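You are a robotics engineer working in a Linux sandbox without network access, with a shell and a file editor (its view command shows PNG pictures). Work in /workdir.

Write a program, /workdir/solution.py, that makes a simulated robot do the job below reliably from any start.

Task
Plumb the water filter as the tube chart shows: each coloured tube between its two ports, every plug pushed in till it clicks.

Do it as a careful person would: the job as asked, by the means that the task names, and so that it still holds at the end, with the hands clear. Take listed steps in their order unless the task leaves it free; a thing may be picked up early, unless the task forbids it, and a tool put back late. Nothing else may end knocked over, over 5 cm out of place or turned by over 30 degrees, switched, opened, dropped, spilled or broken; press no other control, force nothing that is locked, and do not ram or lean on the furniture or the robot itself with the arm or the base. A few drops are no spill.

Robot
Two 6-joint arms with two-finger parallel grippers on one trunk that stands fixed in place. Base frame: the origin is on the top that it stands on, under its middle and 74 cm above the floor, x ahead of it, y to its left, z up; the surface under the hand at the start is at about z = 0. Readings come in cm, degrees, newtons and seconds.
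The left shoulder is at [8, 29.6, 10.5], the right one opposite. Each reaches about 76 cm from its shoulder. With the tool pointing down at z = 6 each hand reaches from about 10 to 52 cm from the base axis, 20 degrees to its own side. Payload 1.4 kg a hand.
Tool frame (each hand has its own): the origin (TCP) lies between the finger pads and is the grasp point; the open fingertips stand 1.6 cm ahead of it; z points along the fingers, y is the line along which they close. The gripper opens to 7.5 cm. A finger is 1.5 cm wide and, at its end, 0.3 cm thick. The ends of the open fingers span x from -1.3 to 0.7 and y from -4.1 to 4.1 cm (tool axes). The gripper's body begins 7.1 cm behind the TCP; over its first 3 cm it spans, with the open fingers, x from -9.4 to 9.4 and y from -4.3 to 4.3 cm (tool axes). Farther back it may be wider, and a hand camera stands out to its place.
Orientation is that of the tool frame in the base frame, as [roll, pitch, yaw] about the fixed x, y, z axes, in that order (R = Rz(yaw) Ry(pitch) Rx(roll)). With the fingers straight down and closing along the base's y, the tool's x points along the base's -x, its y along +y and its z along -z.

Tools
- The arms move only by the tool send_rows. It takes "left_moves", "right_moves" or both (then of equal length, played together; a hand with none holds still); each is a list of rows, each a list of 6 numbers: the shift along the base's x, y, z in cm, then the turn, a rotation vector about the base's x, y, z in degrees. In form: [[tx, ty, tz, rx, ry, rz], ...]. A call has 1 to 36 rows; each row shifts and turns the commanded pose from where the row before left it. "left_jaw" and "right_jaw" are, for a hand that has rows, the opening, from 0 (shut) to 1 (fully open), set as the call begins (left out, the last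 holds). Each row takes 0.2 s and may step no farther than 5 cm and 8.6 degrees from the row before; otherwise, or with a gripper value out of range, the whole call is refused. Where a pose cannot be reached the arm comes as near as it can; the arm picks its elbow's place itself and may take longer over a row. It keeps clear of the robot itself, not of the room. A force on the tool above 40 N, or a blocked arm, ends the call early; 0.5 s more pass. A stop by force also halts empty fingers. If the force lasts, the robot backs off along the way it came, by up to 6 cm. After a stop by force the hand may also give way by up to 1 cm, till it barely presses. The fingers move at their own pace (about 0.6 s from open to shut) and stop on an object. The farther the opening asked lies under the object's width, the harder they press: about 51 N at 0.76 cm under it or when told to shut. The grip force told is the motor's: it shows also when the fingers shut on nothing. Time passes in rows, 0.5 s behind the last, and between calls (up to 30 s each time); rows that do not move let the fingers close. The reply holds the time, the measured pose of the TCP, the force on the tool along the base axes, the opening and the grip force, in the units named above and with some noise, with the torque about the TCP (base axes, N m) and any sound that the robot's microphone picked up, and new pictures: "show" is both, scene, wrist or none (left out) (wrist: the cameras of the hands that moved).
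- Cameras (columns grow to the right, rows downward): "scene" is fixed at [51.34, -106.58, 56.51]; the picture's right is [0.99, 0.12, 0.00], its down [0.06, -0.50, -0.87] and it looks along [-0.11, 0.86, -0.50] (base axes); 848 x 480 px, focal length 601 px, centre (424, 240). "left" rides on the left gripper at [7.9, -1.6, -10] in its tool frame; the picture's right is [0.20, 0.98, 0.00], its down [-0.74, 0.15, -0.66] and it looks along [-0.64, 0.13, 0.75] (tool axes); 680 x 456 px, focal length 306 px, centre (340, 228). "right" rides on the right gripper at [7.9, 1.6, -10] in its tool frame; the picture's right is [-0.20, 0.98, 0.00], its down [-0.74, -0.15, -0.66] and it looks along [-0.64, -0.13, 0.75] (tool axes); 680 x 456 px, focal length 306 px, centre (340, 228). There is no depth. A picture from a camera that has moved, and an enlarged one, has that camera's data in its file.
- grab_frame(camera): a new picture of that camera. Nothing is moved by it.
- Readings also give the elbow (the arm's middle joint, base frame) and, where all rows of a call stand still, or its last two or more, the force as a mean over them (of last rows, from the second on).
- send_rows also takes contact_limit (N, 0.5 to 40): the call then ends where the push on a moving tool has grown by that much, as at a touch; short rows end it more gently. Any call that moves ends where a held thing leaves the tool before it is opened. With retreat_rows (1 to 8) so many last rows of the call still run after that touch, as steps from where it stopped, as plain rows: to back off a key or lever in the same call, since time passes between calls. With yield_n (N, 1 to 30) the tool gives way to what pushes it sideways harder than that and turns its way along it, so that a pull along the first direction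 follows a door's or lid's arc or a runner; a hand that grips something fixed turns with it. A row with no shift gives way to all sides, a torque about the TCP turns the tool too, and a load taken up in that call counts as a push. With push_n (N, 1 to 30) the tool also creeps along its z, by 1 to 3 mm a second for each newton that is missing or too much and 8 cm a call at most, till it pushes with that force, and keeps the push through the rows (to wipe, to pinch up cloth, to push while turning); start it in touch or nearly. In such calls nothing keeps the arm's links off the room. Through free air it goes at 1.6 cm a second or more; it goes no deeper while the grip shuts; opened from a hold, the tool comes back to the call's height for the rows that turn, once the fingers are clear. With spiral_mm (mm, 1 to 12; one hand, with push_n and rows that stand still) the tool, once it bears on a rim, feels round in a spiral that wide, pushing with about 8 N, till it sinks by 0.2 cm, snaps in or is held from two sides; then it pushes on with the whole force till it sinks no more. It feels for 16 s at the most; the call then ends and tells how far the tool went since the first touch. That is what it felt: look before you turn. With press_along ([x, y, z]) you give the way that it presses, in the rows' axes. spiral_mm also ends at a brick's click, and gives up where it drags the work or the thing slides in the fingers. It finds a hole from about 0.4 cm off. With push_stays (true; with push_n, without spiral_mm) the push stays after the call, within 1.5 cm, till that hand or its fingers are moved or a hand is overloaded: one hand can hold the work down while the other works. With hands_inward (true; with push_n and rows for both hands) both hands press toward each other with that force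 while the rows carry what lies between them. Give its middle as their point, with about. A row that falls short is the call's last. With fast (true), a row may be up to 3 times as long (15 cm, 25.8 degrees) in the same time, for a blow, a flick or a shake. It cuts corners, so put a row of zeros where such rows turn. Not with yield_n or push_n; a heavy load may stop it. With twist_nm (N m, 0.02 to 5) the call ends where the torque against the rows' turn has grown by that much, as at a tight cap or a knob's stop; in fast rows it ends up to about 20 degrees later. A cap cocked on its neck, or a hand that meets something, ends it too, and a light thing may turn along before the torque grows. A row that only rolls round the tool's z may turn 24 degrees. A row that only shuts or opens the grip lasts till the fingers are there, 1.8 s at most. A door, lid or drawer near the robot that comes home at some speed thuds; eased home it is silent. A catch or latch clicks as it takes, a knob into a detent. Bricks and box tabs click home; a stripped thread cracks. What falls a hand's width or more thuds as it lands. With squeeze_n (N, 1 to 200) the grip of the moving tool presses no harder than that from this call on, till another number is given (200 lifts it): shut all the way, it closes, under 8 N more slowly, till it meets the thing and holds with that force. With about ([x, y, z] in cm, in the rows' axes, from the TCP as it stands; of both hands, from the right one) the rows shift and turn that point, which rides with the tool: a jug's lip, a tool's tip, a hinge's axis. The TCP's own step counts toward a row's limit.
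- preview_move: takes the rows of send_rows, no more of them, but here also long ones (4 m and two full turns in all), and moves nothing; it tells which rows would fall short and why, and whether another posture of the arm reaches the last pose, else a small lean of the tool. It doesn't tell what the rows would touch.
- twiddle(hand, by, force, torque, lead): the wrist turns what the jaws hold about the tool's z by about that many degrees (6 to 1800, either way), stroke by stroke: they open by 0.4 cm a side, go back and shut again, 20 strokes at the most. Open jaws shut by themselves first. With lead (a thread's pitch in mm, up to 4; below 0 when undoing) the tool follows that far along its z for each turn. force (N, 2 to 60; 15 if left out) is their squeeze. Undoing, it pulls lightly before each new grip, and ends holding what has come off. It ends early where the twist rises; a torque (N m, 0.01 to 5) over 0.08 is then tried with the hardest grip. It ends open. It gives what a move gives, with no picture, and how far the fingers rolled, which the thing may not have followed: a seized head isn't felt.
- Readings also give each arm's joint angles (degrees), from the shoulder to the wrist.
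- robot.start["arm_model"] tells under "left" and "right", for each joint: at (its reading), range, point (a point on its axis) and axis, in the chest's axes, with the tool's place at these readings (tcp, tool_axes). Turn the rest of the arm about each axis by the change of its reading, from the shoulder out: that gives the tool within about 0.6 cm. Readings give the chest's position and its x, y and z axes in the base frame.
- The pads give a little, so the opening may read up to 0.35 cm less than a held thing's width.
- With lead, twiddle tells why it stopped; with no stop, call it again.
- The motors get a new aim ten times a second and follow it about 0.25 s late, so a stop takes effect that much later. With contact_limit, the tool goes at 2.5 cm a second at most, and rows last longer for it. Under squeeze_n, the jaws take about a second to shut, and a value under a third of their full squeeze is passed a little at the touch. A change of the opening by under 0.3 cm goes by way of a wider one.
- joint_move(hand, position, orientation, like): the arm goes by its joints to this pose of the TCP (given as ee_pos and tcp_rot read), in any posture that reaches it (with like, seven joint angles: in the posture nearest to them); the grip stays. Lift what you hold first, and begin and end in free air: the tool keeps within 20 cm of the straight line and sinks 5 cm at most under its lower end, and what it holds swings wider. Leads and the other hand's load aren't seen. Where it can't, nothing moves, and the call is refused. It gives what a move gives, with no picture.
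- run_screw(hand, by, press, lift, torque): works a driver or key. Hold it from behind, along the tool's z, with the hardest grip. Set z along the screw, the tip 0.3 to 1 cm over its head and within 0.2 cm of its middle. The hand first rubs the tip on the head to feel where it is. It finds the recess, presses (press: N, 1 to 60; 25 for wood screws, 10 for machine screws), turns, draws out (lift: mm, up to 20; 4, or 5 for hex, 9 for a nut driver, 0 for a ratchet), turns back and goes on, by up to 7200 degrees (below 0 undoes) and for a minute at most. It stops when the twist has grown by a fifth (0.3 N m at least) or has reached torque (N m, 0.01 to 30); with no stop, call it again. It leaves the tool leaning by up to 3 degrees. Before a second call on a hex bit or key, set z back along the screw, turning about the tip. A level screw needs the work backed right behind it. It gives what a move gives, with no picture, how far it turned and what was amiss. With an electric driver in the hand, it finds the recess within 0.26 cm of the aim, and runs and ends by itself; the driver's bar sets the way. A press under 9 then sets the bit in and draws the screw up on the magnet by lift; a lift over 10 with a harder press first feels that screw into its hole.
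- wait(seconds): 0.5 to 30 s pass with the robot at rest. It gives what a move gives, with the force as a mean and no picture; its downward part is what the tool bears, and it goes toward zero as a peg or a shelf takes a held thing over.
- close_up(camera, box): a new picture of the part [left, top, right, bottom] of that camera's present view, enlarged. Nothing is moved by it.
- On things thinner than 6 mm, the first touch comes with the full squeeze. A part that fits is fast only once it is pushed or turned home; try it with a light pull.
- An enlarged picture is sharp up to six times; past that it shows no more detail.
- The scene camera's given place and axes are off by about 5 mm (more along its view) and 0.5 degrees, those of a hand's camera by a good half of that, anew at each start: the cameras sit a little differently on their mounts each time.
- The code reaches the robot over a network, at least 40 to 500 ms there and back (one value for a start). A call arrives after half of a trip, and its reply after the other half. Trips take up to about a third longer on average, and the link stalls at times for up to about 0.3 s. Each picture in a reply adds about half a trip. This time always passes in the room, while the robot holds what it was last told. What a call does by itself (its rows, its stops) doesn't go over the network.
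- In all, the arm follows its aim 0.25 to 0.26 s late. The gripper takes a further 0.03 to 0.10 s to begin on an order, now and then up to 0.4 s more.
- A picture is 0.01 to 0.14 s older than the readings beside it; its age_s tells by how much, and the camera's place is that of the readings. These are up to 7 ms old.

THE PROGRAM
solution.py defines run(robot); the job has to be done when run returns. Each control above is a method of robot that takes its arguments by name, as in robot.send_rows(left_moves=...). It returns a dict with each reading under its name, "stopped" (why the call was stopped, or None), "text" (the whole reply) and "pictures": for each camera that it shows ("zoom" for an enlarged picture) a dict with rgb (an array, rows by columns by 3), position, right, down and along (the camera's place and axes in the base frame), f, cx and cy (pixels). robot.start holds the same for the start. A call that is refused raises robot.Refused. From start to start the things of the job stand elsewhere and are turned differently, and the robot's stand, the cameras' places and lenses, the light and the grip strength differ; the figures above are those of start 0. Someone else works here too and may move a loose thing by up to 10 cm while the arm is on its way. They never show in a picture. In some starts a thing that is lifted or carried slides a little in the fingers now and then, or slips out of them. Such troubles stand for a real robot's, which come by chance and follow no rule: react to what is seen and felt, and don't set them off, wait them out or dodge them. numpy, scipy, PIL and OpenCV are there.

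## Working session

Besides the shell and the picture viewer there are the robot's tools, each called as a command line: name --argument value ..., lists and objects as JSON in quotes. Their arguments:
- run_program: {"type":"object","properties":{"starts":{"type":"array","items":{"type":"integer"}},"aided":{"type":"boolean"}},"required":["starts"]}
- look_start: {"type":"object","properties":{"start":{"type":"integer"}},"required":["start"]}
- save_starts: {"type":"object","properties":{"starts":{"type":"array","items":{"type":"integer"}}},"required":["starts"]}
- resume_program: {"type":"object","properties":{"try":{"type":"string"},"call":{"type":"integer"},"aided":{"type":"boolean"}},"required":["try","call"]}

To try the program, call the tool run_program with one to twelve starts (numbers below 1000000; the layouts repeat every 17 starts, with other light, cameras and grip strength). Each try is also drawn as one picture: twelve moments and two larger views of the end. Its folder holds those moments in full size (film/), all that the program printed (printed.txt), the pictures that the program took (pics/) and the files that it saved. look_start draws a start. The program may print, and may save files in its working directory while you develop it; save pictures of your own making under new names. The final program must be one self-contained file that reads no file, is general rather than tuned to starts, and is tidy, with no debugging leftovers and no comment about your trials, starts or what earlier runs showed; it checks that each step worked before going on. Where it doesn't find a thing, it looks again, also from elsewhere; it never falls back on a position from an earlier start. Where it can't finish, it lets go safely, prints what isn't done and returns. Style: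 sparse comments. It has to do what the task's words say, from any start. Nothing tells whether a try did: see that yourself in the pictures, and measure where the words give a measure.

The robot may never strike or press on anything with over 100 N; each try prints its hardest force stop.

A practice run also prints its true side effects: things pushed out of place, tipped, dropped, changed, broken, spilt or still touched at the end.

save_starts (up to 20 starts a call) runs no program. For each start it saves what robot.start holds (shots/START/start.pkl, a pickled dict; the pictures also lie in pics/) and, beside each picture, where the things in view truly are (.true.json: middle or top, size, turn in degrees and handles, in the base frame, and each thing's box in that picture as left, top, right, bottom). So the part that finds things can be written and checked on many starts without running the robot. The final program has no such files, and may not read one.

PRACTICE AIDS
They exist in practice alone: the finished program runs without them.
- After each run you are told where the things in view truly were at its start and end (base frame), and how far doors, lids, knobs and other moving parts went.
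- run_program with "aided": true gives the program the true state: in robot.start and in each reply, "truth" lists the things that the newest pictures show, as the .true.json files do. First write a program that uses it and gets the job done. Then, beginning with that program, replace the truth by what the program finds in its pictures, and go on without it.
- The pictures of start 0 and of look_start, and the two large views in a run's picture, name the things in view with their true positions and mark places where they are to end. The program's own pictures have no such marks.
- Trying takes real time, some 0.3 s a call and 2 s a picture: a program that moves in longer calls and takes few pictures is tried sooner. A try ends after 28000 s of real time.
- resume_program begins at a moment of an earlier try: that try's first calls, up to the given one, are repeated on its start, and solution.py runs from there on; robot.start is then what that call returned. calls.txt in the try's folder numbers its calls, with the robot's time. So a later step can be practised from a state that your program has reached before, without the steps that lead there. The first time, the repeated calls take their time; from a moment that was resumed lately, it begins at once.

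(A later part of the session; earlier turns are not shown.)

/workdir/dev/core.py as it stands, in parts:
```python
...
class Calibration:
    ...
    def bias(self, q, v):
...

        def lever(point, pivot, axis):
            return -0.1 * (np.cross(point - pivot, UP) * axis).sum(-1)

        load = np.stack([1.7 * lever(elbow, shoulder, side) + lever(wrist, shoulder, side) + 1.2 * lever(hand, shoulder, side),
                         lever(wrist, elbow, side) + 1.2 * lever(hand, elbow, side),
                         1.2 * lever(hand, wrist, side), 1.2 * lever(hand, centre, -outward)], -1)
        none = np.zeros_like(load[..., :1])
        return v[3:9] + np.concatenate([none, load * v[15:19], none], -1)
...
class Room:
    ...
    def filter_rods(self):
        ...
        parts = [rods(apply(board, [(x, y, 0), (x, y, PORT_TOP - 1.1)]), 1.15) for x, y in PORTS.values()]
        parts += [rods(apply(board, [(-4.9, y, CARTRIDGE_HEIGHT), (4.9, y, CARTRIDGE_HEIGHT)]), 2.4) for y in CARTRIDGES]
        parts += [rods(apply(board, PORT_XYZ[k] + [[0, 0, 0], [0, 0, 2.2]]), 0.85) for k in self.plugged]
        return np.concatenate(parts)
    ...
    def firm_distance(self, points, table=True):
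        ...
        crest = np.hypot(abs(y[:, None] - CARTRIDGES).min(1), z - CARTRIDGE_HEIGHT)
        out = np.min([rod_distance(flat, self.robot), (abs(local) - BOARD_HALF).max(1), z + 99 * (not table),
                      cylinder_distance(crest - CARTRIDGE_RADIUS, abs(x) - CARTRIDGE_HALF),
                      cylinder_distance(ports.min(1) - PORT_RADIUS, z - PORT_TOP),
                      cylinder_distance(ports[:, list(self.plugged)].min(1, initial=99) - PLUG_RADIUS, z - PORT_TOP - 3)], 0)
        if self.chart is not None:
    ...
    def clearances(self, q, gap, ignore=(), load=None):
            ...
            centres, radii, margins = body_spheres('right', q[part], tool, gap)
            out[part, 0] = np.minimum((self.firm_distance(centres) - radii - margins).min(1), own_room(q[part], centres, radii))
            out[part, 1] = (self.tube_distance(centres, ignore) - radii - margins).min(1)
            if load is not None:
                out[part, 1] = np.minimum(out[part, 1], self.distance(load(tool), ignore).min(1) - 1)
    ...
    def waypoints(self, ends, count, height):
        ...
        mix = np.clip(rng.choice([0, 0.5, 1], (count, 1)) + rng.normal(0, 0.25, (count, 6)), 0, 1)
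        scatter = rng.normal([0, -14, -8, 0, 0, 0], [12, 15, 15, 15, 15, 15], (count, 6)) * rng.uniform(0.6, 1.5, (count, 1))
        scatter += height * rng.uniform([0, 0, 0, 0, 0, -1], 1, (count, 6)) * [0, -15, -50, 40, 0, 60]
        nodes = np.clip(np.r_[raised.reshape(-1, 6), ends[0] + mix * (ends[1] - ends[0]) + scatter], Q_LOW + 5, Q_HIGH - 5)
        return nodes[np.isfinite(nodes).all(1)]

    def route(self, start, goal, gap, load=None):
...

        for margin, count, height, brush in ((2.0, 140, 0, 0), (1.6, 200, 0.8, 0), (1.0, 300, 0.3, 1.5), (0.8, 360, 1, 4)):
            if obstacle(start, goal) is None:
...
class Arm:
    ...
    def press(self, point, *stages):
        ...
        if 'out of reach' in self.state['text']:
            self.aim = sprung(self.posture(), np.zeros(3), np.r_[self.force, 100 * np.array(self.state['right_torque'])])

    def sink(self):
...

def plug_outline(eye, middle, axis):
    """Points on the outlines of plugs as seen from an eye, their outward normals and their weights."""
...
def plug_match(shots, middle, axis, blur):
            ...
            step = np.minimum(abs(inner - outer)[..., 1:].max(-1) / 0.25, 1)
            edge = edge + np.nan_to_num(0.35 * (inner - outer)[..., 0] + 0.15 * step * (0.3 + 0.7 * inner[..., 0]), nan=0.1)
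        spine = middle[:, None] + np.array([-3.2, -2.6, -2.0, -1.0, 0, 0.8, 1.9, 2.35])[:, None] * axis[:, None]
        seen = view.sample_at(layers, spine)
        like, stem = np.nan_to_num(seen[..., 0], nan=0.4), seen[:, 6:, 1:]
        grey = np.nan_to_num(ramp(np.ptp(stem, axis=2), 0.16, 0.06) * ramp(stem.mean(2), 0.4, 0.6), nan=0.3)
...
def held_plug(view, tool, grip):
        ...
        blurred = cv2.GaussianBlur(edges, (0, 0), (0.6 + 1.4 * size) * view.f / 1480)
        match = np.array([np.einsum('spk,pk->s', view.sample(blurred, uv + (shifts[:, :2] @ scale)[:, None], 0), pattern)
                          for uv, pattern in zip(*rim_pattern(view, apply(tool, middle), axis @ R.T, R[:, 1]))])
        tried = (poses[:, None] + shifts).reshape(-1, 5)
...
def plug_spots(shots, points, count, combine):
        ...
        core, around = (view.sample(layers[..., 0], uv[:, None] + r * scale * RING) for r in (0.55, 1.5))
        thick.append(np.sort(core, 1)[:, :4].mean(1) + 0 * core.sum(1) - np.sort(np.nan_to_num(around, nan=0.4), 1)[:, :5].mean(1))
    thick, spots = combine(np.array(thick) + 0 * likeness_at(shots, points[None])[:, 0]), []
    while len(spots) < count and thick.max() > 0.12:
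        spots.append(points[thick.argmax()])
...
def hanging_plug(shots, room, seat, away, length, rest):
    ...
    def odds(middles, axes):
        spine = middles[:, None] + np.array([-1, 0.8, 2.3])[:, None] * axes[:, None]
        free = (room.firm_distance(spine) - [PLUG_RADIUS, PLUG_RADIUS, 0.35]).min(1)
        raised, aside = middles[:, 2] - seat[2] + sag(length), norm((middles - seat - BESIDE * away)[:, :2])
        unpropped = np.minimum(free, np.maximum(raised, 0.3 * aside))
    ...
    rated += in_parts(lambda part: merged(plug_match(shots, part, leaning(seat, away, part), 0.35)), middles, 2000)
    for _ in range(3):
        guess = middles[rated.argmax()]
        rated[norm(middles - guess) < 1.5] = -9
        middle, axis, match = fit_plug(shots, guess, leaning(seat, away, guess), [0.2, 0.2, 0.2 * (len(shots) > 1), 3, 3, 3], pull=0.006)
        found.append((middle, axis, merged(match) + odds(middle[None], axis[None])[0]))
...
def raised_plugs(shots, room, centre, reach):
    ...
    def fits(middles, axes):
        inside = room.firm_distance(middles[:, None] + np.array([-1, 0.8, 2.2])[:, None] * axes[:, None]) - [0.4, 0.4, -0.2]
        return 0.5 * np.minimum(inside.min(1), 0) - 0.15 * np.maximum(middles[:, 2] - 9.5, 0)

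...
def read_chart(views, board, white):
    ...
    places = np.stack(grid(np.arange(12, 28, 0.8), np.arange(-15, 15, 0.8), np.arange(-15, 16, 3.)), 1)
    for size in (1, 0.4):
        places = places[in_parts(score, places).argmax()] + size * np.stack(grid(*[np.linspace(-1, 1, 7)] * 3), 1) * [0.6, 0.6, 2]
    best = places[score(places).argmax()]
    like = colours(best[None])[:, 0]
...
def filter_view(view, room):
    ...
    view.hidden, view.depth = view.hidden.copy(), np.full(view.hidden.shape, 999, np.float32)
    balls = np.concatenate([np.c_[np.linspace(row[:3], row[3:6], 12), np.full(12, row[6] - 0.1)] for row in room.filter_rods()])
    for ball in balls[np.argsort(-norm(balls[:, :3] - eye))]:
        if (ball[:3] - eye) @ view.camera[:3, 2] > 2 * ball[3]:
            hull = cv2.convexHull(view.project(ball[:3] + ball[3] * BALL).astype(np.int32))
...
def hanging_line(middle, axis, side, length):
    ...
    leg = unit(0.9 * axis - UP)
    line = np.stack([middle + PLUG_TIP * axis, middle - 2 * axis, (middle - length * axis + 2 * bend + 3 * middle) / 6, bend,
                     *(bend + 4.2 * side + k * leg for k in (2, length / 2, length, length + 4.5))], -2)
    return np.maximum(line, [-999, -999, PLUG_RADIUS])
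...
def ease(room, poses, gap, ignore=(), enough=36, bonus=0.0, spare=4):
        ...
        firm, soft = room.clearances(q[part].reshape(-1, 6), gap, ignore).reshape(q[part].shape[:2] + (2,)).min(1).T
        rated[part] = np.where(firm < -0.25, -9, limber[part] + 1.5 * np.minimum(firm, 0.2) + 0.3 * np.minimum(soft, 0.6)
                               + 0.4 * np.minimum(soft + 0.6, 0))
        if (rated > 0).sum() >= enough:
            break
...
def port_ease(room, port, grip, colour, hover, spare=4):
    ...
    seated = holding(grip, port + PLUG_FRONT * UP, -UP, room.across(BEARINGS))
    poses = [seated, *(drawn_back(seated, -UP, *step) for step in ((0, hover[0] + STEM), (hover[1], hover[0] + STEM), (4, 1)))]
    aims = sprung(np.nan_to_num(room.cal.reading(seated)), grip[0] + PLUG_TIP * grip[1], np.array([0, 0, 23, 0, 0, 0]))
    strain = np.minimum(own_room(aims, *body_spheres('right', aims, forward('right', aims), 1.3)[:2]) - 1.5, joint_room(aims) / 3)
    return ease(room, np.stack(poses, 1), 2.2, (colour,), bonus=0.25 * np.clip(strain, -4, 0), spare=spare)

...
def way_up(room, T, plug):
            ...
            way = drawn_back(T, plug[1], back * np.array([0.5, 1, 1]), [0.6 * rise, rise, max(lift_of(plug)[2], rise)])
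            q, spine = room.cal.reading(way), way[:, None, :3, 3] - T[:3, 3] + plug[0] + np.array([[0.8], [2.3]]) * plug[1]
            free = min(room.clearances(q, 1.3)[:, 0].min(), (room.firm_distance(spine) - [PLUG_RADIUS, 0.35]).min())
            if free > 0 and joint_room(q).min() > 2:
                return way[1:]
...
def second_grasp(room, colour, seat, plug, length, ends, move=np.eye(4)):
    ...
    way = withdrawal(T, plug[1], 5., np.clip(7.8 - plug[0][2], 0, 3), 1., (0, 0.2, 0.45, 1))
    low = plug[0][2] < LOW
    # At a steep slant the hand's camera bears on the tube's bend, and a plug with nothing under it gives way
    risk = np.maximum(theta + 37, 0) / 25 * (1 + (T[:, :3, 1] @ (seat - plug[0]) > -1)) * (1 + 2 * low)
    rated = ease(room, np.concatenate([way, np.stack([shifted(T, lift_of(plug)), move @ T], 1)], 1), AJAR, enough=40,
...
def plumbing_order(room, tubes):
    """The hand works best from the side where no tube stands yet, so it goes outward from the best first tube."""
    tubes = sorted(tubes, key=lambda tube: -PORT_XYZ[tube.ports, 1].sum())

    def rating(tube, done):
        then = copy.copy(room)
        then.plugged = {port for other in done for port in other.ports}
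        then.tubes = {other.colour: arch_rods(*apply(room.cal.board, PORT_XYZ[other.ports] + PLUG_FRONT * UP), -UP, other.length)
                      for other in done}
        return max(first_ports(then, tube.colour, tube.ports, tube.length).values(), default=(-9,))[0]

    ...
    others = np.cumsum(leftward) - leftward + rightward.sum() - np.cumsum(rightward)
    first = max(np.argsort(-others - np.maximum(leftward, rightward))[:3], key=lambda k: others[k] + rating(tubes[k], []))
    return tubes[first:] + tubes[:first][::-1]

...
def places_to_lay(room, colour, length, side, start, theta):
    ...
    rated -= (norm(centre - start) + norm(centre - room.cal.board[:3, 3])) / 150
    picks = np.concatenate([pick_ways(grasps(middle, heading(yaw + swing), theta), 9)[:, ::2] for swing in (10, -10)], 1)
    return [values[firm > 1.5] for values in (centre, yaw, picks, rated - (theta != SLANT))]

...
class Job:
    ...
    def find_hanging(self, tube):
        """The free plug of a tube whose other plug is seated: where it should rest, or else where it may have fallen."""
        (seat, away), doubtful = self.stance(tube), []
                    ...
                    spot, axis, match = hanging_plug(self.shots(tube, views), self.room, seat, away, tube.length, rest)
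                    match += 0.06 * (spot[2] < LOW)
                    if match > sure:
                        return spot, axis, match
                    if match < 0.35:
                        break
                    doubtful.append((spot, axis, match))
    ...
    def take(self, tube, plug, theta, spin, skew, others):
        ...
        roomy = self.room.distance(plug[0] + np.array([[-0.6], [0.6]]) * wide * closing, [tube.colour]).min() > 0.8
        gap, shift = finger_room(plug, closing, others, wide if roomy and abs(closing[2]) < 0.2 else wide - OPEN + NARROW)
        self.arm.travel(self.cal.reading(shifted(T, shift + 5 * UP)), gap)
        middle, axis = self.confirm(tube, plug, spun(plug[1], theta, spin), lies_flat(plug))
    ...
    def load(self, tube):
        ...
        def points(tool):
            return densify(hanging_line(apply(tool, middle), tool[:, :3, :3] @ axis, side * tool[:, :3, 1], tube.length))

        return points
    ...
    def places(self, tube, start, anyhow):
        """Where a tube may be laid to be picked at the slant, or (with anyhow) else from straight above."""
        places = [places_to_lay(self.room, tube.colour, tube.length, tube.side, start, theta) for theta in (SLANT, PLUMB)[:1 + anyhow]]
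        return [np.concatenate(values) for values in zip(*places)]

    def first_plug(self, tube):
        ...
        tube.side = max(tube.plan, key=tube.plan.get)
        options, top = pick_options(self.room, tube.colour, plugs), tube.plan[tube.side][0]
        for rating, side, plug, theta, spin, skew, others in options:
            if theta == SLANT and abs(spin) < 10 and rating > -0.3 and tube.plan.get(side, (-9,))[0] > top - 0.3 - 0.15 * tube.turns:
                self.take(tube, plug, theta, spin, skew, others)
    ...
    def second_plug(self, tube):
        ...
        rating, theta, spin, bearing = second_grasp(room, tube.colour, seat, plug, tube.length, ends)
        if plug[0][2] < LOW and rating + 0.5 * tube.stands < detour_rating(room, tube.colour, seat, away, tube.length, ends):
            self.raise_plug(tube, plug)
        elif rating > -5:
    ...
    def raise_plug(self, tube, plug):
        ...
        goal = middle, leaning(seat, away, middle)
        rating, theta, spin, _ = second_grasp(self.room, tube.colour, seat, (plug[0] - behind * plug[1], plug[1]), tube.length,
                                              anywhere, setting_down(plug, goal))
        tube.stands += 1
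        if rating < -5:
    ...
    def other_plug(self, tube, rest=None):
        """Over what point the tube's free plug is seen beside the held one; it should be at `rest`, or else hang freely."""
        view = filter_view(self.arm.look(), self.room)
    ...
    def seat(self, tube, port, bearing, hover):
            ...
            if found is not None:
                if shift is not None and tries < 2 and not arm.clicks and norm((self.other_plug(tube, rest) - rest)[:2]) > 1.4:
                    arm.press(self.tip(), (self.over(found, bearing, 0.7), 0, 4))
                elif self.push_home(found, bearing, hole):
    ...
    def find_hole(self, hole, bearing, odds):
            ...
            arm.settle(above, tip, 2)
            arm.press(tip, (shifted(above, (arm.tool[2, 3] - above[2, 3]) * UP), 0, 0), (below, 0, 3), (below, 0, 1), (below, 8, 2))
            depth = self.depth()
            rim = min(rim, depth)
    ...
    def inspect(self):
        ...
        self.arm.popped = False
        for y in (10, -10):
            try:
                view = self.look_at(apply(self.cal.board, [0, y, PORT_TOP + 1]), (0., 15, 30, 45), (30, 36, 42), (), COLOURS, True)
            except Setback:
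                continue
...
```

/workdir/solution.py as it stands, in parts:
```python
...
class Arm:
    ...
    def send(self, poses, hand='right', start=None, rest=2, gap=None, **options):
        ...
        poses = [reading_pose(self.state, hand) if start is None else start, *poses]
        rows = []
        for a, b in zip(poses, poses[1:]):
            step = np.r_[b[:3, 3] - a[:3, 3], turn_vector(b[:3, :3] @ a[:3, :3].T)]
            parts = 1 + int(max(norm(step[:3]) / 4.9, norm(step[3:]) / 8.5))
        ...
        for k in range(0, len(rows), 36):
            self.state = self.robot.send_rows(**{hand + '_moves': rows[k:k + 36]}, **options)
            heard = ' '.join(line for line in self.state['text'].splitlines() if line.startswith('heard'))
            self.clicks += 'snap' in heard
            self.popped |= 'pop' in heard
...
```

```bash
cd /workdir/dev; cat > e13b.py <<'E'
from ed import *
sub(P7,"match += 0.06 * (spot[2] < LOW)\n","match += 0.06 * (spot[2] < LOW and len(views) > 2)\n")
sub(P7,"if match < 0.35:\n                        break","if match < 0.33:\n                        break")
sub(P2,"""        load = np.stack([1.7 * lever(elbow, shoulder, side) + lever(wrist, shoulder, side) + 1.2 * lever(hand, shoulder, side),
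                         lever(wrist, elbow, side) + 1.2 * lever(hand, elbow, side),
                         1.2 * lever(hand, wrist, side), 1.2 * lever(hand, centre, -outward)], -1)
""","""        load = np.stack([1.7 * lever(elbow, shoulder) + lever(wrist, shoulder) + 1.2 * lever(hand, shoulder),
                         lever(wrist, elbow) + 1.2 * lever(hand, elbow),
                         1.2 * lever(hand, wrist), 1.2 * lever(hand, centre, -outward)], -1)
""")
sub(P2,"def lever(point, pivot, axis):","def lever(point, pivot, axis=side):")
sub(P3,"""        parts += [rods(apply(board, [(-4.9, y, CARTRIDGE_HEIGHT), (4.9, y, CARTRIDGE_HEIGHT)]), 2.4) for y in CARTRIDGES]
""","""        parts += [rods(apply(board, [(x, y, CARTRIDGE_HEIGHT) for x in (-4.9, 4.9)]), 2.4) for y in CARTRIDGES]
""")
sub(P3,"""        out = np.min([rod_distance(flat, self.robot),""","""        plugs = ports[:, list(self.plugged)].min(1, initial=99)
        out = np.min([rod_distance(flat, self.robot),""")
sub(P3,"cylinder_distance(ports[:, list(self.plugged)].min(1, initial=99) - PLUG_RADIUS,","cylinder_distance(plugs - PLUG_RADIUS,")
sub(P3,"""            out[part, 0] = np.minimum((self.firm_distance(centres) - radii - margins).min(1), own_room(q[part], centres, radii))
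""","""            out[part, 0] = np.minimum((self.firm_distance(centres) - radii - margins).min(1),
                                      own_room(q[part], centres, radii))
""")
sub(P3,"""        scatter = rng.normal([0, -14, -8, 0, 0, 0], [12, 15, 15, 15, 15, 15], (count, 6)) * rng.uniform(0.6, 1.5, (count, 1))
""","""        scatter = rng.normal([0, -14, -8, 0, 0, 0], [12, 15, 15, 15, 15, 15], (count, 6))
        scatter *= rng.uniform(0.6, 1.5, (count, 1))
""")
sub(P3,"""        nodes = np.clip(np.r_[raised.reshape(-1, 6), ends[0] + mix * (ends[1] - ends[0]) + scatter], Q_LOW + 5, Q_HIGH - 5)
        return nodes[np.isfinite(nodes).all(1)]
""","""        nodes = np.r_[raised.reshape(-1, 6), ends[0] + mix * (ends[1] - ends[0]) + scatter]
        return np.clip(nodes[np.isfinite(nodes).all(1)], Q_LOW + 5, Q_HIGH - 5)
""")
sub(P3,"((2.0, 140, 0, 0), (1.6, 200, 0.8, 0), (1.0, 300, 0.3, 1.5), (0.8, 360, 1, 4))","((2, 140, 0, 0), (1.6, 200, 0.8, 0), (1, 300, 0.3, 1.5), (0.8, 360, 1, 4))")
sub(P4,"""            self.aim = sprung(self.posture(), np.zeros(3), np.r_[self.force, 100 * np.array(self.state['right_torque'])])
""","""            wrench = np.r_[self.force, 100 * np.array(self.state['right_torque'])]
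            self.aim = sprung(self.posture(), np.zeros(3), wrench)
""")
sub(P5,"""            edge = edge + np.nan_to_num(0.35 * (inner - outer)[..., 0] + 0.15 * step * (0.3 + 0.7 * inner[..., 0]), nan=0.1)
""","""            contrast = 0.35 * (inner - outer)[..., 0] + 0.15 * step * (0.3 + 0.7 * inner[..., 0])
            edge = edge + np.nan_to_num(contrast, nan=0.1)
""")
sub(P5,"""        match = np.array([np.einsum('spk,pk->s', view.sample(blurred, uv + (shifts[:, :2] @ scale)[:, None], 0), pattern)
""","""        moved = (shifts[:, :2] @ scale)[:, None]
        match = np.array([np.einsum('spk,pk->s', view.sample(blurred, uv + moved, 0), pattern)
""")
sub(P5,"""        thick.append(np.sort(core, 1)[:, :4].mean(1) + 0 * core.sum(1) - np.sort(np.nan_to_num(around, nan=0.4), 1)[:, :5].mean(1))
    thick, spots = combine(np.array(thick) + 0 * likeness_at(shots, points[None])[:, 0]), []
""","""        contrast = np.sort(core, 1)[:, :4].mean(1) - np.sort(np.nan_to_num(around, nan=0.4), 1)[:, :5].mean(1)
        unseen = np.isnan(core).any(1) | np.isnan(view.sample_at(layers[..., 0], points[None])[0])
        thick.append(np.where(unseen, np.nan, contrast))
    thick, spots = combine(np.array(thick)), []
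""")
sub(P5,"""    for _ in range(3):
        guess = middles[rated.argmax()]
""","""    spread = [0.2, 0.2, 0.2 * (len(shots) > 1), 3, 3, 3]
    for _ in range(3):
        guess = middles[rated.argmax()]
""")
sub(P5,"leaning(seat, away, guess), [0.2, 0.2, 0.2 * (len(shots) > 1), 3, 3, 3], pull=0.006)","leaning(seat, away, guess), spread, pull=0.006)")
sub(P5,"""        inside = room.firm_distance(middles[:, None] + np.array([-1, 0.8, 2.2])[:, None] * axes[:, None]) - [0.4, 0.4, -0.2]
""","""        inside = room.firm_distance(spine(middles, axes, [-1, 0.8, 2.2])) - [0.4, 0.4, -0.2]
""")
sub(P5,"""        spine = middles[:, None] + np.array([-1, 0.8, 2.3])[:, None] * axes[:, None]
        free = (room.firm_distance(spine) - [PLUG_RADIUS, PLUG_RADIUS, 0.35]).min(1)
""","""        free = (room.firm_distance(spine(middles, axes, [-1, 0.8, 2.3])) - [PLUG_RADIUS, PLUG_RADIUS, 0.35]).min(1)
""")
sub(P5,"""        spine = middle[:, None] + np.array([-3.2, -2.6, -2.0, -1.0, 0, 0.8, 1.9, 2.35])[:, None] * axis[:, None]
        seen = view.sample_at(layers, spine)
""","""        seen = view.sample_at(layers, spine(middle, axis, [-3.2, -2.6, -2.0, -1.0, 0, 0.8, 1.9, 2.35]))
""")
sub(P5,'''def plug_outline(eye, middle, axis):''','''def spine(middle, axis, places):
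    """Points on the axes of plugs."""
    return middle[..., None, :] + np.array(places)[:, None] * axis[..., None, :]


def plug_outline(eye, middle, axis):''')
sub(P5,"""    for size in (1, 0.4):
        places = places[in_parts(score, places).argmax()] + size * np.stack(grid(*[np.linspace(-1, 1, 7)] * 3), 1) * [0.6, 0.6, 2]
""","""    steps = np.stack(grid(*[np.linspace(-1, 1, 7)] * 3), 1) * [0.6, 0.6, 2]
    for size in (1, 0.4):
        places = places[in_parts(score, places).argmax()] + size * steps
""")
sub(P5,"""    balls = np.concatenate([np.c_[np.linspace(row[:3], row[3:6], 12), np.full(12, row[6] - 0.1)] for row in room.filter_rods()])
""","""    balls = np.concatenate([np.c_[np.linspace(row[:3], row[3:6], 12), np.full(12, row[6] - 0.1)]
                            for row in room.filter_rods()])
""")
sub(P6,"""    line = np.stack([middle + PLUG_TIP * axis, middle - 2 * axis, (middle - length * axis + 2 * bend + 3 * middle) / 6, bend,
                     *(bend""","""    line = np.stack([middle + PLUG_TIP * axis, middle - 2 * axis, (4 * middle - length * axis + 2 * bend) / 6, bend,
                     *(bend""")
sub(P6,"""        rated[part] = np.where(firm < -0.25, -9, limber[part] + 1.5 * np.minimum(firm, 0.2) + 0.3 * np.minimum(soft, 0.6)
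                               + 0.4 * np.minimum(soft + 0.6, 0))
""","""        roomy = 1.5 * np.minimum(firm, 0.2) + 0.3 * np.minimum(soft, 0.6) + 0.4 * np.minimum(soft + 0.6, 0)
        rated[part] = np.where(firm < -0.25, -9, limber[part] + roomy)
""")
sub(P6,"""    poses = [seated, *(drawn_back(seated, -UP, *step) for step in ((0, hover[0] + STEM), (hover[1], hover[0] + STEM), (4, 1)))]
""","""    high = hover[0] + STEM
    poses = [drawn_back(seated, -UP, back, up) for back, up in ((0, 0), (0, high), (hover[1], high), (4, 1))]
""")
sub(P6,"""    strain = np.minimum(own_room(aims, *body_spheres('right', aims, forward('right', aims), 1.3)[:2]) - 1.5, joint_room(aims) / 3)
""","""    centres, radii, _ = body_spheres('right', aims, forward('right', aims), 1.3)
    strain = np.minimum(own_room(aims, centres, radii) - 1.5, joint_room(aims) / 3)
""")
sub(P6,"""            q, spine = room.cal.reading(way), way[:, None, :3, 3] - T[:3, 3] + plug[0] + np.array([[0.8], [2.3]]) * plug[1]
            free = min(room.clearances(q, 1.3)[:, 0].min(), (room.firm_distance(spine) - [PLUG_RADIUS, 0.35]).min())
""","""            q, front = room.cal.reading(way), spine(way[:, :3, 3] - T[:3, 3] + plug[0], plug[1], [0.8, 2.3])
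            free = min(room.clearances(q, 1.3)[:, 0].min(), (room.firm_distance(front) - [PLUG_RADIUS, 0.35]).min())
""")
sub(P6,"""        then.tubes = {other.colour: arch_rods(*apply(room.cal.board, PORT_XYZ[other.ports] + PLUG_FRONT * UP), -UP, other.length)
                      for other in done}
""","""        then.tubes = {other.colour: arch_rods(*seats[other.ports], -UP, other.length) for other in done}
""")
sub(P6,"""    tubes = sorted(tubes, key=lambda tube: -PORT_XYZ[tube.ports, 1].sum())
""","""    tubes = sorted(tubes, key=lambda tube: -PORT_XYZ[tube.ports, 1].sum())
    seats = apply(room.cal.board, PORT_XYZ + PLUG_FRONT * UP)
""")
sub(P6,"""    first = max(np.argsort(-others - np.maximum(leftward, rightward))[:3], key=lambda k: others[k] + rating(tubes[k], []))
""","""    likely = np.argsort(-others - np.maximum(leftward, rightward))[:3]
    first = max(likely, key=lambda k: others[k] + rating(tubes[k], []))
""")
sub(P6,"""    picks = np.concatenate([pick_ways(grasps(middle, heading(yaw + swing), theta), 9)[:, ::2] for swing in (10, -10)], 1)
""","""    picks = np.hstack([pick_ways(grasps(middle, heading(yaw + swing), theta), 9)[:, ::2] for swing in (10, -10)])
""")
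sub(P7,'''"""The free plug of a tube whose other plug is seated: where it should rest, or else where it may have fallen."""''',
 '''"""The free plug of a half plugged tube: where it should rest, or else where it may have fallen."""''')
sub(P7,"""        gap, shift = finger_room(plug, closing, others, wide if roomy and abs(closing[2]) < 0.2 else wide - OPEN + NARROW)
""","""        if not roomy or abs(closing[2]) >= 0.2:
            wide -= OPEN - NARROW
        gap, shift = finger_room(plug, closing, others, wide)
""")
sub(P7,"""            return densify(hanging_line(apply(tool, middle), tool[:, :3, :3] @ axis, side * tool[:, :3, 1], tube.length))
""","""            line = hanging_line(apply(tool, middle), tool[:, :3, :3] @ axis, side * tool[:, :3, 1], tube.length)
            return densify(line)
""")
sub(P7,"""        places = [places_to_lay(self.room, tube.colour, tube.length, tube.side, start, theta) for theta in (SLANT, PLUMB)[:1 + anyhow]]
""","""        places = [places_to_lay(self.room, tube.colour, tube.length, tube.side, start, theta)
                  for theta in ((SLANT, PLUMB) if anyhow else (SLANT,))]
""")
sub(P7,"""        options, top = pick_options(self.room, tube.colour, plugs), tube.plan[tube.side][0]
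""","""        options, enough = pick_options(self.room, tube.colour, plugs), tube.plan[tube.side][0] - 0.3 - 0.15 * tube.turns
""")
sub(P7,"tube.plan.get(side, (-9,))[0] > top - 0.3 - 0.15 * tube.turns:","side in tube.plan and tube.plan[side][0] > enough:")
sub(P7,"""        if plug[0][2] < LOW and rating + 0.5 * tube.stands < detour_rating(room, tube.colour, seat, away, tube.length, ends):
""","""        low = plug[0][2] < LOW
        if low and rating + 0.5 * tube.stands < detour_rating(room, tube.colour, seat, away, tube.length, ends):
""")
sub(P7,"""        rating, theta, spin, _ = second_grasp(self.room, tube.colour, seat, (plug[0] - behind * plug[1], plug[1]), tube.length,
                                              anywhere, setting_down(plug, goal))
""","""        rating, theta, spin, _ = second_grasp(self.room, tube.colour, seat, (plug[0] - behind * plug[1], plug[1]),
                                              tube.length, anywhere, setting_down(plug, goal))
""")
sub(P7,'''"""Over what point the tube's free plug is seen beside the held one; it should be at `rest`, or else hang freely."""''',
 '''"""Over what point the free plug is seen beside the held one; it should be at `rest`, or else hang freely."""''')
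sub(P7,"""                if shift is not None and tries < 2 and not arm.clicks and norm((self.other_plug(tube, rest) - rest)[:2]) > 1.4:
""","""                may_land_again = shift is not None and tries < 2 and not arm.clicks
                if may_land_again and norm((self.other_plug(tube, rest) - rest)[:2]) > 1.4:
""")
sub(P7,"""            arm.press(tip, (shifted(above, (arm.tool[2, 3] - above[2, 3]) * UP), 0, 0), (below, 0, 3), (below, 0, 1), (below, 8, 2))
""","""            start = shifted(above, (arm.tool[2, 3] - above[2, 3]) * UP)
            arm.press(tip, (start, 0, 0), (below, 0, 3), (below, 0, 1), (below, 8, 2))
""")
sub(P7,"""        for y in (10, -10):
            try:
                view = self.look_at(apply(self.cal.board, [0, y, PORT_TOP + 1]), (0., 15, 30, 45), (30, 36, 42), (), COLOURS, True)
""","""        for spot in apply(self.cal.board, [(0, y, PORT_TOP + 1) for y in (10, -10)]):
            try:
                view = self.look_at(spot, (0., 15, 30, 45), (30, 36, 42), (), COLOURS, True)
""")
E
python3 e13b.py; python3 build.py; awk 'length>120 {print FILENAME": "FNR": "$0}' ../parts/*.py; wc -l core.py
cat > v1.py <<'E'
# old and new code give the same numbers
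import importlib.util,glob,sys
from k5 import *
import core as N
src=''.join(open(f).read() for f in sorted(glob.glob('parts_v5/p*.py'))); import types; O=types.ModuleType('O'); exec(src,vars(O))
R=Run('034_start80'); out=[]
for M in (O,N):
    r=[]; S=R.state(sorted(int(re.findall(r'(\d+)\.pkl',f)[0]) for f in glob.glob(R.dir+'/state_*.pkl'))[0])
    cal=M.Calibration.__new__(M.Calibration); vars(cal).update(S['cal']); room=M.Room(cal,PARKED); vars(room).update(S['room'])
    def view(n):
        v=M.View.__new__(M.View); vars(v).update(vars(R.view(n))); return v
    ns=sorted(R.vs)[:7]; vs=[view(n) for n in ns]; c2=M.Calibration('right',cal.given_mount); M.calibrate(c2,vs); r.append(c2.values)
    ch=M.read_chart(vs,cal.board,R.white); r.append(ch[0]); tubes=[M.Tube(*i) for i in ch[1].items()]
    tv=[M.table_view(v,room) for v in vs]
    for c in ('black','red'):
        pl=M.lying_plugs([(v,M.tint(v,c,R.white)) for v in tv],cal.board[:3,3],54); r+= [np.r_[p[0],p[1],p[2]] for p in pl]
    r.append(np.array([t.ports[0] for t in M.plumbing_order(room,tubes)]))
    fp=M.first_ports(room,'red',tubes[0].ports,tubes[0].length); r.append(np.array(list(fp.values())))
    pls=M.places_to_lay(room,'red',12,1,pl[0][0],M.SLANT); r+=pls; r.append(np.array([o[0] for o in M.pick_options(room,'red',pl)]))
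    r.append(room.route(SURVEY[0]+[0,30,0,0,0,0],SURVEY[4],3)); r.append(room.waypoints(SURVEY[:2],140,.3))
    r.append(M.hanging_line(pl[0][0]+9*UP,pl[0][1],heading(20.),12))
    d=[d for d in R.items('hanging_plug') if d[3]=='green' and len(d[2])>1][0]; fv=[M.filter_view(view(k),room) for k,_ in d[2]]; sh=[(v,M.tint(v,'green',R.white)) for v in fv]
    p=M.hanging_plug(sh,room,*d[4]); r.append(np.r_[p[0],p[1],p[2]]); r+=[np.r_[k[0],k[1],k[2]] for k in M.raised_plugs(sh,room,p[0],10)]
    low=(p[0]-3*UP+[0,3,0],-UP); r.append(np.array(M.way_up(room,M.grasps(low[0],-UP,M.SLANT,90.),low)))
    out.append(r)
print([float(abs(np.asarray(a)-b).max()) for a,b in zip(*out)],len(out[0]),len(out[1]))
E
export OMP_NUM_THREADS=1 OPENBLAS_NUM_THREADS=1; timeout 550 python3 v1.py
```

```text
../parts/p7_job.py: 269:             if theta == SLANT and abs(spin) < 10 and rating > -0.3 and side in tube.plan and tube.plan[side][0] > enough:
2164 core.py
[0.0, 0.0, 0.0, 0.0, 0.0, 0.0, 0.0, 0.0, 0.0, 0.0, 0.0, 0.0, 1.1102230246251565e-16, 0.0, 0.0, 0.0, 0.0, 0.0, 0.0] 19 19
```

```bash
cd /workdir/dev; cat > e13c.py <<'E'
from ed import *
sub(P7,"""        options, enough = pick_options(self.room, tube.colour, plugs), tube.plan[tube.side][0] - 0.3 - 0.15 * tube.turns
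""","""        sides = [side for side, plan in tube.plan.items() if plan[0] > tube.plan[tube.side][0] - 0.3 - 0.15 * tube.turns]
        options = pick_options(self.room, tube.colour, plugs)
""")
sub(P7,"sides = [side for side, plan in tube.plan.items() if plan[0] > tube.plan[tube.side][0] - 0.3 - 0.15 * tube.turns]",
 "sides = [side for side in tube.plan if tube.plan[tube.side][0] - tube.plan[side][0] < 0.3 + 0.15 * tube.turns]")
sub(P7,"side in tube.plan and tube.plan[side][0] > enough:","side in sides:")
sub(P4,"""        rows = []
        for a, b in zip(poses, poses[1:]):
            step""","""        if not np.isfinite(poses).all():
            raise Setback('a pose is out of reach')
        rows = []
        for a, b in zip(poses, poses[1:]):
            step""")
sub(P4,"""            self.state = self.robot.send_rows(**{hand + '_moves': rows[k:k + 36]}, **options)
""","""            try:
                self.state = self.robot.send_rows(**{hand + '_moves': rows[k:k + 36]}, **options)
            except self.robot.Refused as refusal:
                raise Setback(f'a move was refused: {refusal}') from refusal
""")
sub(P4,"""        width = self.gap if gap is None else max(gap, self.gap)
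""","""        if not np.isfinite(goal).all():
            raise Setback('a pose is out of reach')
        width = self.gap if gap is None else max(gap, self.gap)
""")
cut(P7,"def run(robot):",None,'''def run(robot):
    job = Job(robot)
    try:
        job.survey()
        job.plumb()
    except (Setback, robot.Refused) as setback:
        print(f'Stopped: {setback}')
    missing = [f'the {tube.colour} tube is not in {PORT_NAMES[port]}'
               for tube in job.tubes for port in tube.ports if port not in tube.seated]
    if job.tubes and not missing:
        print('All tubes are plugged in.')
    else:
        print('Not done:', '; '.join(missing) or 'no tube is plugged in')
''')
E
python3 e13c.py; python3 build.py final; awk 'length>120' ../solution.py; export OMP_NUM_THREADS=1 OPENBLAS_NUM_THREADS=1; python3 - <<'E'
from fake import *
R=Run('034_start80'); import re
fs=sorted(int(re.findall(r'(\d+)\.pkl',f)[0]) for f in glob.glob(R.dir+'/state_*.pkl')); print(fs)
for n in fs[:2]:
    j,rb=job_at(R,n); t=j.tubes[0]; t.misses=1
    pl=[d for d in R.items('lying_plugs') if d[1]>n][0][5]; j.find_free=lambda t:pl
    ph=j.push_home; j.push_home=lambda *a:ph(*a) or True
    j.step(t); print(t.colour,t.seated,t.turns,len(rb.log))
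    if t.seated:
        try: print(j.find_hanging(t))
        except Setback as e: print(e)
        j.inspect()
E
tail -15 ../solution.py
```

```text
[16, 30, 57, 93, 107, 120, 143, 169]
green [] 1 86
green [np.int64(8)] 1 134
its second plug is not to be seen


def run(robot):
    job = Job(robot)
    try:
        job.survey()
        job.plumb()
    except (Setback, robot.Refused) as setback:
        print(f'Stopped: {setback}')
    missing = [f'the {tube.colour} tube is not in {PORT_NAMES[port]}'
               for tube in job.tubes for port in tube.ports if port not in tube.seated]
    if job.tubes and not missing:
        print('All tubes are plugged in.')
    else:
        print('Not done:', '; '.join(missing) or 'no tube is plugged in')
```

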